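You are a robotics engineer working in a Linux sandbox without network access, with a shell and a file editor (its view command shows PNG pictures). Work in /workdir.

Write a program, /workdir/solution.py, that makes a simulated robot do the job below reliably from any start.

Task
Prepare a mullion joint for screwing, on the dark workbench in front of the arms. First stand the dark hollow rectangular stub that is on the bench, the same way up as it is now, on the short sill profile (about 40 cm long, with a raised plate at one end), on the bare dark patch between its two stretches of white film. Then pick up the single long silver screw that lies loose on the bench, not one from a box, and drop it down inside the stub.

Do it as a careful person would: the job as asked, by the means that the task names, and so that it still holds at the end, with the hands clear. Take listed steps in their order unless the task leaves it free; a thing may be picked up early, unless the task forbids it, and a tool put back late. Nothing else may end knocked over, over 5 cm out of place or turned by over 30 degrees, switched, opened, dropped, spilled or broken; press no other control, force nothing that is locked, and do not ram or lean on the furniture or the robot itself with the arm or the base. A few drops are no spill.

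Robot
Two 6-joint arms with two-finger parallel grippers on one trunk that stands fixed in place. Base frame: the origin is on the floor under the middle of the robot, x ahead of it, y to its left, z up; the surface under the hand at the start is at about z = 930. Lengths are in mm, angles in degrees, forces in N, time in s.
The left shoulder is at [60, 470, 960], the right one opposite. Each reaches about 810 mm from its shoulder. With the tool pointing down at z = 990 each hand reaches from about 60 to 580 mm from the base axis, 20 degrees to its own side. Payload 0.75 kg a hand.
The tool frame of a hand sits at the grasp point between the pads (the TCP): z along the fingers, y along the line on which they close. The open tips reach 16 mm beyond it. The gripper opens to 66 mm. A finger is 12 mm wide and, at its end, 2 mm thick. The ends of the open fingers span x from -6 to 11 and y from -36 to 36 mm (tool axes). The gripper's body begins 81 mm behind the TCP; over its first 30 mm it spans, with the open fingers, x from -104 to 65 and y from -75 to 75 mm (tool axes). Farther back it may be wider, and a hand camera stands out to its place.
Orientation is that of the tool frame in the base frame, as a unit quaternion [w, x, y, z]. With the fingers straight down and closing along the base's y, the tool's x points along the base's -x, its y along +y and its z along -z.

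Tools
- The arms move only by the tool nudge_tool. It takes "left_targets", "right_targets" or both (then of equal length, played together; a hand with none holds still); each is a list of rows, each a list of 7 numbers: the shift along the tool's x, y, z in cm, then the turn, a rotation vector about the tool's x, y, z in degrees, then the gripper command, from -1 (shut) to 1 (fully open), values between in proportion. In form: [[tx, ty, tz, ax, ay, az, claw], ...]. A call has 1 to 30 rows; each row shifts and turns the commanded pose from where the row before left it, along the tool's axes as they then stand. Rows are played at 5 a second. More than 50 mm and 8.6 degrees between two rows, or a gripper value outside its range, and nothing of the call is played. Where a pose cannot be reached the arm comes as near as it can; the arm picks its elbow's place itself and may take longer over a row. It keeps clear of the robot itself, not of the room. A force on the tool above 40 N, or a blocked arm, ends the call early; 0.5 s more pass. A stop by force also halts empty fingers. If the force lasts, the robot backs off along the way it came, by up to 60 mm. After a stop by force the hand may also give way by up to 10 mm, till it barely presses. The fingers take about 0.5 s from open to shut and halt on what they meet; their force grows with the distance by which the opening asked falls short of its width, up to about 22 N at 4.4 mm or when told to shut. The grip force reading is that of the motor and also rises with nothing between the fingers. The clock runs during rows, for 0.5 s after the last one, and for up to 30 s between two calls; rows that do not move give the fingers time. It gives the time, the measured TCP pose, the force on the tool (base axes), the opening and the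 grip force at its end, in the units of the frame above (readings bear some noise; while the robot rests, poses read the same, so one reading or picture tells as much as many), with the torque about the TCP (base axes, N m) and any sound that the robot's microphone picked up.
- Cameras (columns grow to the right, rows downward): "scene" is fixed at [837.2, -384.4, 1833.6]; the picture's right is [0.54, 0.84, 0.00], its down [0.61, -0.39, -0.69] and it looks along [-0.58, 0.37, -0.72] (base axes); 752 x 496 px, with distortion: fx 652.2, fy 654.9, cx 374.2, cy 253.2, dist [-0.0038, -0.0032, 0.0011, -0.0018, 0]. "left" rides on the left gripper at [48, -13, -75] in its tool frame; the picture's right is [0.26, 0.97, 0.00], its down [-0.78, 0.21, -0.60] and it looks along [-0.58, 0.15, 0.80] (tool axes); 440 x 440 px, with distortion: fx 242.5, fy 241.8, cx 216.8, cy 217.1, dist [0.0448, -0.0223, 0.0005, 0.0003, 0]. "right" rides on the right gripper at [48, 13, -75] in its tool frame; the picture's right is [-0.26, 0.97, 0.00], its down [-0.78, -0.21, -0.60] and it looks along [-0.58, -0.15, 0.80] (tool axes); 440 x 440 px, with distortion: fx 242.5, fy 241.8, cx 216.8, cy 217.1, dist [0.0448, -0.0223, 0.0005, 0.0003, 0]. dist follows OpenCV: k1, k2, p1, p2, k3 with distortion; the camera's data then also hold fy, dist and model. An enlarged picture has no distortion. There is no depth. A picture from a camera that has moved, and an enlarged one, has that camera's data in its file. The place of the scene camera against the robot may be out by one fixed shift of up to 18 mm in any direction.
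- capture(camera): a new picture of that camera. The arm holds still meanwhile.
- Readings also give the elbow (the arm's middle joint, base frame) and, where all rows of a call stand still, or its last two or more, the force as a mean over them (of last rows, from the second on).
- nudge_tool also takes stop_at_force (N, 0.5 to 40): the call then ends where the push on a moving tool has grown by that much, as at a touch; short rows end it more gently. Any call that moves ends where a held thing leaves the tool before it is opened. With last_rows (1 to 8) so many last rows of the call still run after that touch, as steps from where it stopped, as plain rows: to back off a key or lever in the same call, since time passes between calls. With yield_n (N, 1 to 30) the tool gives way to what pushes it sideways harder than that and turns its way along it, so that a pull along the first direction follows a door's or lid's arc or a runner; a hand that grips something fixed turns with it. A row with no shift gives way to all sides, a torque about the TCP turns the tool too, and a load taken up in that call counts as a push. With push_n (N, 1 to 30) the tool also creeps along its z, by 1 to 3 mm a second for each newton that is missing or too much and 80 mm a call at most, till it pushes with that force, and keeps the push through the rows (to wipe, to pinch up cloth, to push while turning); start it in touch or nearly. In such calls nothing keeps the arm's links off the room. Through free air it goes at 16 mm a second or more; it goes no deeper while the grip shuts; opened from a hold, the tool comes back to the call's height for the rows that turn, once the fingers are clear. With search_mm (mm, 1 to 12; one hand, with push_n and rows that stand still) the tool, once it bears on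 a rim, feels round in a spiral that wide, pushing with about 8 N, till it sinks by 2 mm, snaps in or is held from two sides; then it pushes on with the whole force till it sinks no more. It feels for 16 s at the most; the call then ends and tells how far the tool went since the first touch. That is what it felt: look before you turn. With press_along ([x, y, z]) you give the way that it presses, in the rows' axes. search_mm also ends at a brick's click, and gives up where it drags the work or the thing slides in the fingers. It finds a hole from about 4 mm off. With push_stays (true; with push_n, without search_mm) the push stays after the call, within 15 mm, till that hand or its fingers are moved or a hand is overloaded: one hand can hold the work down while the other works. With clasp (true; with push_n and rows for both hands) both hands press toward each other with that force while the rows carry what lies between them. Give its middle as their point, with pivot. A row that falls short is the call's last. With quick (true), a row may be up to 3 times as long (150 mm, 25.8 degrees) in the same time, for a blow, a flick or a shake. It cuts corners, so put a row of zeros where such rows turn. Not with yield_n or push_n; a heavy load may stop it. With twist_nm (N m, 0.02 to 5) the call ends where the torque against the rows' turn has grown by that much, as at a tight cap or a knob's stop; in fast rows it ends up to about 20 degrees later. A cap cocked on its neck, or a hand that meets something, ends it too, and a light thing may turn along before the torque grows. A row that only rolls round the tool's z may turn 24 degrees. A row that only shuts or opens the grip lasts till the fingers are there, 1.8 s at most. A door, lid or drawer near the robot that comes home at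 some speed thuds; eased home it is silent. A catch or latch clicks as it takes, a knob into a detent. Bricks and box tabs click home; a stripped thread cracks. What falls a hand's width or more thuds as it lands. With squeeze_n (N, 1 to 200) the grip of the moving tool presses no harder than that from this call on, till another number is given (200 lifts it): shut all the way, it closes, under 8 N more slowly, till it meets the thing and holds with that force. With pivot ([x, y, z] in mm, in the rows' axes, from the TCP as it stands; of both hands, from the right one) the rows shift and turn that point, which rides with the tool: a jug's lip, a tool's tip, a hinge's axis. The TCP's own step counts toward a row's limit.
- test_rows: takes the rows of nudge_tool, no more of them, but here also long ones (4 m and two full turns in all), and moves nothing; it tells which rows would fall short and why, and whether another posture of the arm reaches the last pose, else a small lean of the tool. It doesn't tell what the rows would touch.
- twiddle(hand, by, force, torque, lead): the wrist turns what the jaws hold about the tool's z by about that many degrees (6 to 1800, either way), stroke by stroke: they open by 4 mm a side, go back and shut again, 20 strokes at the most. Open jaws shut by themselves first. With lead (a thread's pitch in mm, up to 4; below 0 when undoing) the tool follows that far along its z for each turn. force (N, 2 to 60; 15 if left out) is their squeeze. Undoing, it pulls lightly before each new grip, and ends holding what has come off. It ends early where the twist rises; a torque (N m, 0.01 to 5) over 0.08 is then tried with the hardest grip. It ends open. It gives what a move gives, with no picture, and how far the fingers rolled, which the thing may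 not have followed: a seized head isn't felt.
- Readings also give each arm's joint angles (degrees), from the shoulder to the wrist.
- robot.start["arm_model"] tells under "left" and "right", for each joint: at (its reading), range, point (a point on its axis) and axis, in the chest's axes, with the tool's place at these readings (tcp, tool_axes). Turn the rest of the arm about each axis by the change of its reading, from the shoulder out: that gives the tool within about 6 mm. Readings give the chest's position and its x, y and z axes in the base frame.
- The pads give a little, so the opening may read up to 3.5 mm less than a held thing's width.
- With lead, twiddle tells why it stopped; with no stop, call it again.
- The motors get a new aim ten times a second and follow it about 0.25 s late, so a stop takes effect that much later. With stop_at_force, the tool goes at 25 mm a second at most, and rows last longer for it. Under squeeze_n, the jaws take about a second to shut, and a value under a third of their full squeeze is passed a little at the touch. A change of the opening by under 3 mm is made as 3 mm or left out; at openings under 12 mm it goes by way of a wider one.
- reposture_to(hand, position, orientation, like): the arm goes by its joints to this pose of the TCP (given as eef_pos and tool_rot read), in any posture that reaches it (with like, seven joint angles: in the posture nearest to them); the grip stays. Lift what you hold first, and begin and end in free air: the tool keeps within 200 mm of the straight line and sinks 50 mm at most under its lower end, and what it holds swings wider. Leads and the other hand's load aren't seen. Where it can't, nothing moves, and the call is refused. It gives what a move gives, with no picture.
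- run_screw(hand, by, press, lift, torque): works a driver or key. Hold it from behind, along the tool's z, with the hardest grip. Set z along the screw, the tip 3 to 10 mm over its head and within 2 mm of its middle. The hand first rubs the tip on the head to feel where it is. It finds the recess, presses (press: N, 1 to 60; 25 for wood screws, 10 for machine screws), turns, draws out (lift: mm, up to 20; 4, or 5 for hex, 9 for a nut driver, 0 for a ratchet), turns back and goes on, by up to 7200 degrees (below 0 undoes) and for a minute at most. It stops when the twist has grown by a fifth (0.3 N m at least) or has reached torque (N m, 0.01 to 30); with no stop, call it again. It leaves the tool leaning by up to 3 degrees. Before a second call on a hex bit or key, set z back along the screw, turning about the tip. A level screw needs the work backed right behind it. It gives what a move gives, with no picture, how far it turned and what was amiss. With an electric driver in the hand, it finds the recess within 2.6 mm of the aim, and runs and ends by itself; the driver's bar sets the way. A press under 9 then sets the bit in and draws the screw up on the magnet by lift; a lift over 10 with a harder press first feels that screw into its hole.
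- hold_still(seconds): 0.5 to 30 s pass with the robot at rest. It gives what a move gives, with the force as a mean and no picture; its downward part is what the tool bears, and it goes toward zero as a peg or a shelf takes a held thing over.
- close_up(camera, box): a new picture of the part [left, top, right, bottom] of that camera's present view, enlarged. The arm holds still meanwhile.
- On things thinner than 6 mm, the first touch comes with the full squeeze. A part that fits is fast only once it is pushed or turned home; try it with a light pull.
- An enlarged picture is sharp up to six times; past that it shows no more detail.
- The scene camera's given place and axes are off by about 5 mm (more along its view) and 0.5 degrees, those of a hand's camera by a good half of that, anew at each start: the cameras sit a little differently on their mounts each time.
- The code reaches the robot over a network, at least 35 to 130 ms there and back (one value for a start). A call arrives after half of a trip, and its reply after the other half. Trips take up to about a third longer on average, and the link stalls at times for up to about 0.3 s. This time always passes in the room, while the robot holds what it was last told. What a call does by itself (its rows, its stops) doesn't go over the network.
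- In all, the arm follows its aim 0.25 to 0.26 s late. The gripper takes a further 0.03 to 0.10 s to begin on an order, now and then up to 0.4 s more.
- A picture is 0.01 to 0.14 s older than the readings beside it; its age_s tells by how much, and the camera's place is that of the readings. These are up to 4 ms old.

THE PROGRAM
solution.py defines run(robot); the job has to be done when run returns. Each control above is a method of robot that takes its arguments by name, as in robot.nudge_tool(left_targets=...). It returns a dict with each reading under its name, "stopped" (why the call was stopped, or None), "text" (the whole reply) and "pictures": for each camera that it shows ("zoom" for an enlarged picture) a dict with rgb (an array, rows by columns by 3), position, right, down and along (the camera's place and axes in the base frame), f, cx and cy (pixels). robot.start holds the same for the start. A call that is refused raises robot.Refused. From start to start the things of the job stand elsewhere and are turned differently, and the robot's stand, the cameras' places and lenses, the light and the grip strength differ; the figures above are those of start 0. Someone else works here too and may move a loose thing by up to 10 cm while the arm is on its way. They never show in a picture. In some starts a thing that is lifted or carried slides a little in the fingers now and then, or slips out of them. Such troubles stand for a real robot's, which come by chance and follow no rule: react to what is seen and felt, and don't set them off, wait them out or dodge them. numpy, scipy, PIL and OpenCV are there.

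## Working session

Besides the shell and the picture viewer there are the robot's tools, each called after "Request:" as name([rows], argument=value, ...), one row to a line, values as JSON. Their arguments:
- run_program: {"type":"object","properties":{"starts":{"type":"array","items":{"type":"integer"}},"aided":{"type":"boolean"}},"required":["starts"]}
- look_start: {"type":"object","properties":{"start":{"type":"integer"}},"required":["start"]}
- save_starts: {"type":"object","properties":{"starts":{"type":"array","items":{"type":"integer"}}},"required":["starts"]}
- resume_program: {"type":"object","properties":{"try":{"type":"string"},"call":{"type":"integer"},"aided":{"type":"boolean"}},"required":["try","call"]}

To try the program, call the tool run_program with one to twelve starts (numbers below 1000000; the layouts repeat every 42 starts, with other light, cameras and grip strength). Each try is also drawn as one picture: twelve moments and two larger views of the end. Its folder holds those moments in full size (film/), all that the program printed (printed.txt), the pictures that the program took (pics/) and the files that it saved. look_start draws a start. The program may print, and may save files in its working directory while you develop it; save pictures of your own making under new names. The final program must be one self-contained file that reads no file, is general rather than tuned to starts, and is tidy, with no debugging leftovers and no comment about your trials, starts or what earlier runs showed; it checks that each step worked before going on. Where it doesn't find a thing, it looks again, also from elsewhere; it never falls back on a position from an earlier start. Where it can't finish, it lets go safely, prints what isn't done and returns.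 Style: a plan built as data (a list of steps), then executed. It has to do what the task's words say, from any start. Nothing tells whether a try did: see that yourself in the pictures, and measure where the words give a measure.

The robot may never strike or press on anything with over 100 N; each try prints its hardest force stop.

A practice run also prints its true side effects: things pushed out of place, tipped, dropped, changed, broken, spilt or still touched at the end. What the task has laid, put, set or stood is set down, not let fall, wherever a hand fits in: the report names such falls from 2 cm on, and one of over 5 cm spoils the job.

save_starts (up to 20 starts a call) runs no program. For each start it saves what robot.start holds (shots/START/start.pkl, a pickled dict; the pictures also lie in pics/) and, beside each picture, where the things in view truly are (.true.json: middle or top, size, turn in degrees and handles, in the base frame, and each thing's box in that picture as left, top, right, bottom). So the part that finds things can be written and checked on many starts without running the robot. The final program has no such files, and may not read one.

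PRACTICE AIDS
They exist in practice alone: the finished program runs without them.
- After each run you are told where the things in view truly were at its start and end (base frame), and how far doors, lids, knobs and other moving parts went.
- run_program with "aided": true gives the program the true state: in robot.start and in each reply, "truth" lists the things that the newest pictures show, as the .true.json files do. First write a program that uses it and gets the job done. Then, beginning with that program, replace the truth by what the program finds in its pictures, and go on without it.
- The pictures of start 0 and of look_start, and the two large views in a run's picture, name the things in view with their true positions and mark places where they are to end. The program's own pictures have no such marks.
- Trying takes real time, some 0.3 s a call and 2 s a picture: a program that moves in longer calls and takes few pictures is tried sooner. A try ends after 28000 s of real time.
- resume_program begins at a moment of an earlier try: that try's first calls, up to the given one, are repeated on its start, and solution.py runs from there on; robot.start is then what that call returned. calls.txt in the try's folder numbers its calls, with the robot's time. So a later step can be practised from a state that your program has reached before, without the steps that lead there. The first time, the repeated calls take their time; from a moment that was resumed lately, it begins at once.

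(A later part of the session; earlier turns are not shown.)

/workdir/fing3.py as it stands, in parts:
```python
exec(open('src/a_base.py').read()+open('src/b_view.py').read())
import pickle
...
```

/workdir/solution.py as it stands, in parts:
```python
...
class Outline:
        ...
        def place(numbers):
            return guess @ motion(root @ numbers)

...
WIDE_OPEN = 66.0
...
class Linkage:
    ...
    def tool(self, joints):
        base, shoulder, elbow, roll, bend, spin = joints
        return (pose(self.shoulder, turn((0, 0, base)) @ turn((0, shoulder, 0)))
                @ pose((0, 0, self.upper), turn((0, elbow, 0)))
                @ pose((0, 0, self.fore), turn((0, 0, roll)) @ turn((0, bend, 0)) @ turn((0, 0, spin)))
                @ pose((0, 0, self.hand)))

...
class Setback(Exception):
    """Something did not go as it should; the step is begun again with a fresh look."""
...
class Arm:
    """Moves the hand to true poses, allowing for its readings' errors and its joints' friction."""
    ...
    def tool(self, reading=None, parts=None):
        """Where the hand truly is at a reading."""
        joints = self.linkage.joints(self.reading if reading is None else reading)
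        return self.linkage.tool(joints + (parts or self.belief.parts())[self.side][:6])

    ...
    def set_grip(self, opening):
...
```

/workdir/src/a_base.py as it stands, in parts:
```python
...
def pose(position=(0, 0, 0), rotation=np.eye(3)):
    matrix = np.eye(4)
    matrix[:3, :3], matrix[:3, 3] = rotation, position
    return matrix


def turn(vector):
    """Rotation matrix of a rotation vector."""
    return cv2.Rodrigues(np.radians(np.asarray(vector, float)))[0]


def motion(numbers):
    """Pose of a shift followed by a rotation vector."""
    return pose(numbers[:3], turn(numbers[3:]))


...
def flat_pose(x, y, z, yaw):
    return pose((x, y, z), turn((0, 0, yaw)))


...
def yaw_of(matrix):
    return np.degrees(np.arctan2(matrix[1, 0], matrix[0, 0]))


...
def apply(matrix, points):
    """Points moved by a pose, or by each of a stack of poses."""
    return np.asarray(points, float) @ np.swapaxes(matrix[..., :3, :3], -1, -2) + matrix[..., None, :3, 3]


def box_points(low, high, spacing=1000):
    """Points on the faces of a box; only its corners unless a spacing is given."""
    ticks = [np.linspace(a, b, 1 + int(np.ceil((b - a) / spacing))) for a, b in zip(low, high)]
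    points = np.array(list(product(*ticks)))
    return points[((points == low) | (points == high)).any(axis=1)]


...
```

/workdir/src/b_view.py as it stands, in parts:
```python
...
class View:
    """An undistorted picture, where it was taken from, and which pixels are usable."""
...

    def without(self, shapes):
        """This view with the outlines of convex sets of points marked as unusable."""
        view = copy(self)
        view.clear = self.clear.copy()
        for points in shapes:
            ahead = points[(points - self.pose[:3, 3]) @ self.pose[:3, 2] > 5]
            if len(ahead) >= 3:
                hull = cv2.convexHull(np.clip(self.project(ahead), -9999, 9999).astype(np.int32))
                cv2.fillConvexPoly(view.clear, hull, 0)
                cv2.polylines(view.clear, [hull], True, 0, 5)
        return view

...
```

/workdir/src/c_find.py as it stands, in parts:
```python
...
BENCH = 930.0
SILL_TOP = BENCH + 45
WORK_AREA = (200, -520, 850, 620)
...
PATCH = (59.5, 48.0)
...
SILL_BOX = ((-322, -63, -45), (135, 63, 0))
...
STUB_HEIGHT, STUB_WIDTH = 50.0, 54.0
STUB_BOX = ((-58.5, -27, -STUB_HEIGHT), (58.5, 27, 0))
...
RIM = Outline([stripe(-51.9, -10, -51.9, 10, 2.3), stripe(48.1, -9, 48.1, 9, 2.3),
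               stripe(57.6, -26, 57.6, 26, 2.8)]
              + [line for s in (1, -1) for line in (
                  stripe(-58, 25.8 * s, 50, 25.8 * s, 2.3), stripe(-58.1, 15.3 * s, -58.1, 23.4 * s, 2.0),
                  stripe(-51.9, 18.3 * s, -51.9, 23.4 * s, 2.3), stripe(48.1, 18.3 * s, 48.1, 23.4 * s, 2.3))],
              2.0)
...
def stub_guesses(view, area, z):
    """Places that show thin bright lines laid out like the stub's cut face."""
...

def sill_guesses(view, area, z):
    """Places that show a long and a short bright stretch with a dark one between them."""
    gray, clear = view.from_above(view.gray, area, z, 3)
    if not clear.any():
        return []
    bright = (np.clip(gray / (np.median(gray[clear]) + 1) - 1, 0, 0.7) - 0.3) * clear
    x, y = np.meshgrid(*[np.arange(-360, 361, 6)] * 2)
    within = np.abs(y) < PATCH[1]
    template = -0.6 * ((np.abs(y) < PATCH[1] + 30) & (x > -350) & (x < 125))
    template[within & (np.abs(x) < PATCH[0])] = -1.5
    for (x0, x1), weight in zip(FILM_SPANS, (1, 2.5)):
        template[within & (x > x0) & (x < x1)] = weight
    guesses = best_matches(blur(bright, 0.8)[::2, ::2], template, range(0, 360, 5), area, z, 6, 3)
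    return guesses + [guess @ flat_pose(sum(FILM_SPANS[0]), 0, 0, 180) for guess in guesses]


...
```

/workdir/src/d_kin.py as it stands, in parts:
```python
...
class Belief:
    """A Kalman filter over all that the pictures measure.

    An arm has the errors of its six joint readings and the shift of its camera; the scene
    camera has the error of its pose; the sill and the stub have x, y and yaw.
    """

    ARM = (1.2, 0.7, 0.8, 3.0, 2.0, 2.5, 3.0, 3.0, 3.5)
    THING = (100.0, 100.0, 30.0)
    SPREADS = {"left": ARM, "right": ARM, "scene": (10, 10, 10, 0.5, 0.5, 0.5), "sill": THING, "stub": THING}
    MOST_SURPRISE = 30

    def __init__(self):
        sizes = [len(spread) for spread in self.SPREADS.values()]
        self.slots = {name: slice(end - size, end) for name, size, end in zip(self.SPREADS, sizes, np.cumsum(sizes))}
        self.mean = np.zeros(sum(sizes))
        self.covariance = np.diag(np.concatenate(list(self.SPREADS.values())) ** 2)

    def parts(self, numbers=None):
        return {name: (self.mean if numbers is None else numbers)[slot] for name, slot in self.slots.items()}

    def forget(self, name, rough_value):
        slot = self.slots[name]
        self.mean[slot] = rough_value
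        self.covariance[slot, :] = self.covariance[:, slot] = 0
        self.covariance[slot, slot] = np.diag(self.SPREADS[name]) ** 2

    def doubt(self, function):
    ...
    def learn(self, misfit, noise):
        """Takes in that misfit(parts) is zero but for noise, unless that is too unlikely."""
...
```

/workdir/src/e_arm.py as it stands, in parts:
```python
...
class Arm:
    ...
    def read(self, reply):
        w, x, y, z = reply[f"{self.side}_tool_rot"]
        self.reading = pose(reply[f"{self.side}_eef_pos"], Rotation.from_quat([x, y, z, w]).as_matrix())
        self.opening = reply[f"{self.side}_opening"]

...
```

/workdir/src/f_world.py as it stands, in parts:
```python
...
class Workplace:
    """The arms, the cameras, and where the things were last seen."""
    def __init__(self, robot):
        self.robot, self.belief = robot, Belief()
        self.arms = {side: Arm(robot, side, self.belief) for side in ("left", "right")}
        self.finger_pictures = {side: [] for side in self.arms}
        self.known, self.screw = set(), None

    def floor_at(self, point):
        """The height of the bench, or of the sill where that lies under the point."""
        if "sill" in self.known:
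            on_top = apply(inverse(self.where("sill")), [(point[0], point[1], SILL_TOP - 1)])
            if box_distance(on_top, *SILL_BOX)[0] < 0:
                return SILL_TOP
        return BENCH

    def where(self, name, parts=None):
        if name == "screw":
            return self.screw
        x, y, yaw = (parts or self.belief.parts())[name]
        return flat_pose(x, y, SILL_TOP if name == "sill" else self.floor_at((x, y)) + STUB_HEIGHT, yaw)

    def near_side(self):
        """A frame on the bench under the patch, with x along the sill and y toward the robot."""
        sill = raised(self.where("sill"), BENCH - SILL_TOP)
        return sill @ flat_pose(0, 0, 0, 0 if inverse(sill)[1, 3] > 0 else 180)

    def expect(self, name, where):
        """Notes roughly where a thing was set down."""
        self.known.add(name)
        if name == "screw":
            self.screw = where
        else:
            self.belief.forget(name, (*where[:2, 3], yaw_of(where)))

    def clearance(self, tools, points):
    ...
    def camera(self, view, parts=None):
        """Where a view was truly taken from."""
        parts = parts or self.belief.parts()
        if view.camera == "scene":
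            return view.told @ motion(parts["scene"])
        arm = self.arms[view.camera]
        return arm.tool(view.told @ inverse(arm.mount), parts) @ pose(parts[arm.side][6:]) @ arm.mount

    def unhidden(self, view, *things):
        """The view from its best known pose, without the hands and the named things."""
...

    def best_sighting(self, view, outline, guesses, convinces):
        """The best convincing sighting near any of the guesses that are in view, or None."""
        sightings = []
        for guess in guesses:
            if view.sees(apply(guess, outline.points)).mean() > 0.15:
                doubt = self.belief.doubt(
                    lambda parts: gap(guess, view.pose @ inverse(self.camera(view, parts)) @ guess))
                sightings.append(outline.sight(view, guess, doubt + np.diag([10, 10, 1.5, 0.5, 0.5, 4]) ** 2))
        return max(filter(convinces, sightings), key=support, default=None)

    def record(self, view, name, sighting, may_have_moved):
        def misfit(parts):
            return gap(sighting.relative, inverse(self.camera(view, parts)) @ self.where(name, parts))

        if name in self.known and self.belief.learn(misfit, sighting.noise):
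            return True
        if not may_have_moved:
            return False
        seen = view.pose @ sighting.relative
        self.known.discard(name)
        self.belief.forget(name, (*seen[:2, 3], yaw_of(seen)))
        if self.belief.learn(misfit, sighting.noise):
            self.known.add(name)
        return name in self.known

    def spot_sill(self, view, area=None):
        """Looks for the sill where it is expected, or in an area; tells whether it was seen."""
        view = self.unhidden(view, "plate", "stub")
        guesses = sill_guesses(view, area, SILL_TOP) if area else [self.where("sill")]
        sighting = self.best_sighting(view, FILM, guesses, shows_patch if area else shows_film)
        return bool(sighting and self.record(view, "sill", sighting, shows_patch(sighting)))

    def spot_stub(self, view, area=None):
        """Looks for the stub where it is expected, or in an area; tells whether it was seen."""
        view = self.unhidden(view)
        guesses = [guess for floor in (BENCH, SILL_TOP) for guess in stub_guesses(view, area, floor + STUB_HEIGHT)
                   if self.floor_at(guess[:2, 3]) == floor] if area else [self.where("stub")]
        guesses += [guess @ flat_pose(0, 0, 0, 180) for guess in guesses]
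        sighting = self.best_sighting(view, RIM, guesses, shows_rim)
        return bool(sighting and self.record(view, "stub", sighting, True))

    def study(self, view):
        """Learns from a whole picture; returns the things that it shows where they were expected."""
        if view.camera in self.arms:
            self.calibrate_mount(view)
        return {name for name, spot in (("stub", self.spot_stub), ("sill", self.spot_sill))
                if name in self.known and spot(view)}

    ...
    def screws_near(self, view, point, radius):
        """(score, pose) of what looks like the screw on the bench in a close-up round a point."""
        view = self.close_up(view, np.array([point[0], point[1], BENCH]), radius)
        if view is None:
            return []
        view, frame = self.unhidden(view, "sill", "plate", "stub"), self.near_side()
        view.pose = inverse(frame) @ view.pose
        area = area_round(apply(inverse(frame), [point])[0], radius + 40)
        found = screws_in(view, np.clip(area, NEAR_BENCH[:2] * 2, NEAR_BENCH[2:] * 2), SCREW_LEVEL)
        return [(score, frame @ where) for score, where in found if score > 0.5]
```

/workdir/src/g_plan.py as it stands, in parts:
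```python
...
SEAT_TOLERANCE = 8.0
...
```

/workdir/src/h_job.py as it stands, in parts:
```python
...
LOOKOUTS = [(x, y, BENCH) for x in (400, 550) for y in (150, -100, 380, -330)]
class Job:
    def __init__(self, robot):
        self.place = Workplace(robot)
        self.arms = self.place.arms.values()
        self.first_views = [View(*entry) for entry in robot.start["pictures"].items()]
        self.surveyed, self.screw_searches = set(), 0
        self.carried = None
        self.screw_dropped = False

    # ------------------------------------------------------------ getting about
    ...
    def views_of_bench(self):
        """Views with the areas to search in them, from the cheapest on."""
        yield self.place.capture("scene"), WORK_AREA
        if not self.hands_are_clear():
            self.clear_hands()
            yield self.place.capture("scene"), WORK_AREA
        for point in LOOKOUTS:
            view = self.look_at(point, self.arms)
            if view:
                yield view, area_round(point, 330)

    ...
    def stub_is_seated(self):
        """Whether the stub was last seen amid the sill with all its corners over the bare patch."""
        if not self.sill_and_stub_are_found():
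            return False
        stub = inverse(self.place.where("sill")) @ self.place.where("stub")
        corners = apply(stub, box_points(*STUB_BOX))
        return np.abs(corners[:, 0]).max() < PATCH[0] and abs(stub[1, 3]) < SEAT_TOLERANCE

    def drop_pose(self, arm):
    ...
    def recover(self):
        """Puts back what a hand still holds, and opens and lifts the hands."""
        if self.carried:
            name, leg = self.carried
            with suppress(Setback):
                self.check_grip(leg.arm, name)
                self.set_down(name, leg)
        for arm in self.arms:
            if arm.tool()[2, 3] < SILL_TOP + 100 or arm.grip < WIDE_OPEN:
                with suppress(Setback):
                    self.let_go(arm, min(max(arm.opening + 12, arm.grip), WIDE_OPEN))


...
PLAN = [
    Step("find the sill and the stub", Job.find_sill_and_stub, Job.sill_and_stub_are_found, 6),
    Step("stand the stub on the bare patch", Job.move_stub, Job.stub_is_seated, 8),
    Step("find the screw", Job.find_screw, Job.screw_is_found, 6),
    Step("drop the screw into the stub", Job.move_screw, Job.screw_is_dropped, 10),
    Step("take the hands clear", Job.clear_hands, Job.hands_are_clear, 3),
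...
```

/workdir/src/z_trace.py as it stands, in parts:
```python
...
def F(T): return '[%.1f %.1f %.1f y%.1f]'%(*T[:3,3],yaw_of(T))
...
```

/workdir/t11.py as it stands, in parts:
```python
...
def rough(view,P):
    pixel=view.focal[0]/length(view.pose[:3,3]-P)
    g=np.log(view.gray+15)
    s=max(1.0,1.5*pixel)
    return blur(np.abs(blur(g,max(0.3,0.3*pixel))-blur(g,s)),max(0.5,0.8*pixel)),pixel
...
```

View /workdir/v/a.png

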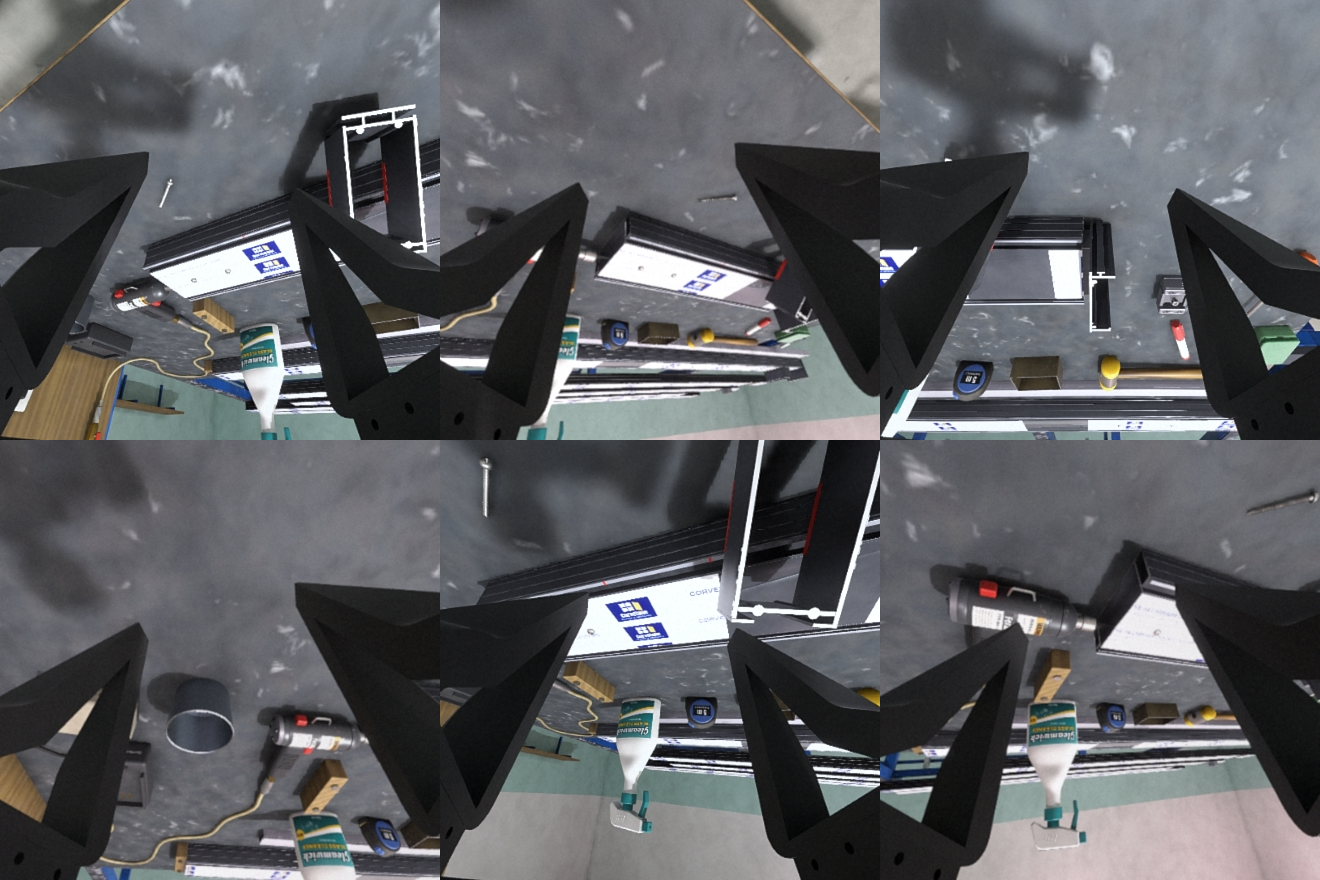

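```bash
cd /workdir; rm -rf src_018; cp -r src src_018; python - <<'E'
import re
def sub(f,a,b):
    s=open(f).read(); assert s.count(a)==1,(f,a,s.count(a)); open(f,'w').write(s.replace(a,b))
f='src/d_kin.py'
sub(f,'''    An arm has the errors of its six joint readings and the shift of its camera; the scene
    camera has the error of its pose; the sill and the stub have x, y and yaw.
''','''    An arm has the errors of its six joint readings and the shift of its camera. The scene
    camera, the sill and the stub each have the motion from a rough pose to the true one.
''')
sub(f,'''    THING = (100.0, 100.0, 30.0)
    SPREADS = {"left": ARM, "right": ARM, "scene": (10, 10, 10, 0.5, 0.5, 0.5), "sill": THING, "stub": THING}
''','''    LEVEL, TIPPED = (100, 100, 0, 0, 0, 30), (100, 100, 100, 30, 30, 30)
    SPREADS = {"left": ARM, "right": ARM, "scene": (10, 10, 10, 0.5, 0.5, 0.5), "sill": LEVEL, "stub": LEVEL}
''')
sub(f,'''    def forget(self, name, rough_value):
        slot = self.slots[name]
        self.mean[slot] = rough_value
        self.covariance[slot, :] = self.covariance[:, slot] = 0
        self.covariance[slot, slot] = np.diag(self.SPREADS[name]) ** 2
''','''    def forget(self, name, spread):
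        slot = self.slots[name]
        self.mean[slot] = self.covariance[slot, :] = self.covariance[:, slot] = 0
        self.covariance[slot, slot] = np.diag(spread) ** 2
''')
f='src/b_view.py'
sub(f,'''    def without(self, shapes):''','''    def within(self, frame):
        """This view with its pose given in another frame."""
        view = copy(self)
        view.pose = inverse(frame) @ self.pose
        return view

    def without(self, shapes):''')
f='src/f_world.py'
sub(f,'''        self.known, self.screw = set(), None
''','''        self.known, self.rough = set(), {}
''')
sub(f,'''        if name == "screw":
            return self.screw
        x, y, yaw = (parts or self.belief.parts())[name]
        return flat_pose(x, y, SILL_TOP if name == "sill" else self.floor_at((x, y)) + STUB_HEIGHT, yaw)
''','''        return self.rough[name] @ motion((parts or self.belief.parts()).get(name, np.zeros(6)))
''')
sub(f,'''    def expect(self, name, where):
        """Notes roughly where a thing was set down."""
        self.known.add(name)
        if name == "screw":
            self.screw = where
        else:
            self.belief.forget(name, (*where[:2, 3], yaw_of(where)))
''','''    def expect(self, name, where, spread=Belief.LEVEL):
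        """Notes roughly where a thing now is."""
        self.known.add(name)
        self.rough[name] = where
        if name in self.belief.slots:
            self.belief.forget(name, spread)
''')
sub(f,'''    def best_sighting(self, view, outline, guesses, convinces):
''','''    def best_sighting(self, view, outline, guesses, convinces, spread=(10, 10, 1.5, 0.5, 0.5, 4)):
''')
sub(f,'''doubt + np.diag([10, 10, 1.5, 0.5, 0.5, 4]) ** 2))''','''doubt + np.diag(spread) ** 2))''')
sub(f,'''    def record(self, view, name, sighting, may_have_moved):
''','''    def record(self, view, name, sighting, may_have_moved):
        """Takes in a sighting: of the thing where it was, else standing elsewhere, else tipped."""
''')
sub(f,'''        self.known.discard(name)
        self.belief.forget(name, (*seen[:2, 3], yaw_of(seen)))
        if self.belief.learn(misfit, sighting.noise):
            self.known.add(name)
        return name in self.known
''','''        top = SILL_TOP if name == "sill" else self.floor_at(seen[:2, 3]) + STUB_HEIGHT
        cases = [(flat_pose(*seen[:2, 3], top, yaw_of(seen)), Belief.LEVEL)]
        if name == "stub" and BENCH - 15 < apply(seen, box_points(*STUB_BOX))[:, 2].min() < SILL_TOP + 15:
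            cases.append((seen, Belief.TIPPED))
        for case in cases:
            self.expect(name, *case)
            if self.belief.learn(misfit, sighting.noise):
                return True
        self.known.discard(name)
        return False
''')
sub(f,'''        guesses += [guess @ flat_pose(0, 0, 0, 180) for guess in guesses]
        sighting = self.best_sighting(view, RIM, guesses, shows_rim)
        return bool(sighting and self.record(view, "stub", sighting, True))
''','''        sighting = self.best_sighting(view, RIM, both_ways(guesses), shows_rim)
        if area and not sighting and "sill" in self.known:
            guesses = leaning_stub_guesses(view, self.near_side())
            sighting = self.best_sighting(view, RIM, both_ways(guesses), shows_rim, (6, 6, 10, 8, 8, 5))
        return bool(sighting and self.record(view, "stub", sighting, True))
''')
sub(f,'''        view, frame = self.unhidden(view, "sill", "plate", "stub"), self.near_side()
        view.pose = inverse(frame) @ view.pose
''','''        frame = self.near_side()
        view = self.unhidden(view, "sill", "plate", "stub").within(frame)
''')
f='src/c_find.py'
sub(f,'''def sill_guesses(view, area, z):''','''def leaning_stub_guesses(view, near_side):
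    """The same for a stub that leans on the sill's edge, given a frame on that side of the sill."""
    slopes = [near_side @ pose((0, SILL_BOX[1][1], SILL_TOP - BENCH), turn((-tilt, 0, 0))) for tilt in (25, 45, 65)]
    return [slope @ guess for slope in slopes
            for guess in stub_guesses(view.within(slope), (-400, -100, 400, 120), STUB_HEIGHT)]


def both_ways(guesses):
    return guesses + [guess @ flat_pose(0, 0, 0, 180) for guess in guesses]


def sill_guesses(view, area, z):''')
f='src/h_job.py'
sub(f,'''        """Whether the stub was last seen amid the sill with all its corners over the bare patch."""''',
'''        """Whether the stub was last seen upright amid the sill with all its corners over the bare patch."""''')
sub(f,'''        return np.abs(corners[:, 0]).max() < PATCH[0] and abs(stub[1, 3]) < SEAT_TOLERANCE
''','''        return (np.abs(corners[:, 0]).max() < PATCH[0] and abs(stub[1, 3]) < SEAT_TOLERANCE
                and corners[:, 2].max() < STUB_HEIGHT + SEAT_TOLERANCE)
''')
E
cat > t25.py <<'E'
# replays the pictures of a run, then searches the later ones for the stub
exec(open('dev.py').read())
import sys
run_,first,last=sys.argv[1],int(sys.argv[2]),int(sys.argv[3])
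L=pickle.load(open(run_+'/log.pkl','rb'))
class R: start=L[0][2]
p=Workplace(R); ims=[]
for i,(k,kw,r) in enumerate(L[:last]):
    if 'left_eef_pos' in r:
        for a in p.arms.values(): a.read(r); a.grip=a.opening
    if k!='capture': continue
    c=kw['camera']; v=View(c,r['pictures'][c])
    if i<first:
        if 'stub' not in p.rough: p.spot_stub(v,WORK_AREA); p.spot_sill(v,WORK_AREA)
        else: p.study(v)
    else:
        p.known.discard('stub'); p.study(v); t=time.time()
        ok=p.spot_stub(v,WORK_AREA)
        T=[(x['centre'],x['yaw'],x['tilt']) for x in r['truth'] if x['name']=='grey mullion stub']
        w=p.where('stub')
        print(i,c,ok,'%.1fs'%(time.time()-t),T,*((apply(w,[(0,0,-25)])[0],round(yaw_of(w)),round(np.degrees(np.arccos(min(1,w[2,2]))))) if ok else ()))
E
python t25.py runs/018_start110 20 60
```

```text
24 scene False 2.5s [([507.0, 243.0, 988.0], 161.0, 43)]
27 scene False 2.5s [([507.0, 243.0, 988.0], 161.0, 43)]
29 left True 2.7s [([507.0, 243.0, 988.0], 161.0, 43)] [511.8 252.7 982.5] 160 46
32 right False 2.5s [([507.0, 243.0, 988.0], 161.0, 43)]
35 left False 2.6s [([507.0, 243.0, 988.0], 161.0, 43)]
38 right False 1.5s [([507.0, 243.0, 988.0], 161.0, 43)]
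41 left True 2.6s [([507.0, 243.0, 988.0], 161.0, 43)] [508.8 249.4 986. ] 161 44
45 right False 2.7s [([507.0, 243.0, 988.0], 161.0, 43)]
49 left False 2.5s [([507.0, 243.0, 988.0], 161.0, 43)]
52 right False 1.6s [([507.0, 243.0, 988.0], 161.0, 43)]
53 scene False 2.5s [([507.0, 243.0, 988.0], 161.0, 43)]
55 scene False 2.5s [([507.0, 243.0, 988.0], 161.0, 43)]
57 left True 2.9s [([507.0, 243.0, 988.0], 161.0, 43)] [510.3 251.1 983.2] 159 47
```

```bash
cd /workdir; python - <<'E'
def sub(f,a,b):
    s=open(f).read(); assert s.count(a)==1,(f,a,s.count(a)); open(f,'w').write(s.replace(a,b))
f='src/h_job.py'
sub(f,'''        self.carried = None
        self.screw_dropped = False
''','''        self.lookouts = LOOKOUTS
        self.carried = None
        self.screw_dropped = False
''')
sub(f,'''        for point in LOOKOUTS:
''','''        for point in self.lookouts:
''')
sub(f,'''            name, leg = self.carried
            with suppress(Setback):
''','''            name, leg = self.carried
            self.lookouts = [(*leg.arm.tool()[:2, 3], SILL_TOP), *LOOKOUTS]
            with suppress(Setback):
''')
E
cat > src/zz_probe.py <<'E'


# ======== practice probe: lets the stub go near the sill's edge, once
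PR={'done':False}
_sd=Job.set_down
def _set_down(self,name,leg):
    PR.update(job=self,name=name,leg=leg); return _sd(self,name,leg)
Job.set_down=_set_down
_fol=Arm.follow
def _follow(self,poses,turn_back=True):
    if len(self.load) and PR.get('name')=='stub' and not PR['done'] and len(poses)>5:
        rng=np.random.default_rng(int(self.robot.start['pictures']['scene']['rgb'].sum())); d=rng.uniform(*PROBE_RANGE)
        ns=inverse(PR['job'].place.near_side())
        S=[ns@t@inverse(PR['leg'].hold) for t in poses]
        k=[i for i,s in enumerate(S) if s[1,3]<63+d]
        if k:
            PR['done']=True; k=k[0]
            _fol(self,poses[:k+1],turn_back); self.set_grip(WIDE_OPEN)
            print('PROBE let go at',F(S[k])); raise Setback('probe')
    return _fol(self,poses,turn_back)
Arm.follow=_follow
PROBE_RANGE=(0,60)
PLAN[0]=PLAN[0]._replace(tries=3)
PLAN[2:4]=[]
E
cat > mk.sh <<'E'
#!/bin/bash
cd /workdir
cat src/[a-h]_*.py > solution.py
[ "$1" != final ] && cat src/z_trace.py >> solution.py
[ "$1" = probe ] && cat src/zz_probe.py >> solution.py
[ "$1" = probe2 ] && cat src/zz_probe2.py >> solution.py
python -c "import ast;ast.parse(open('solution.py').read())"; python -m pyflakes solution.py 2>/dev/null | head
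wc -l solution.py
E
./mk.sh probe
```

```text
1402 solution.py
```

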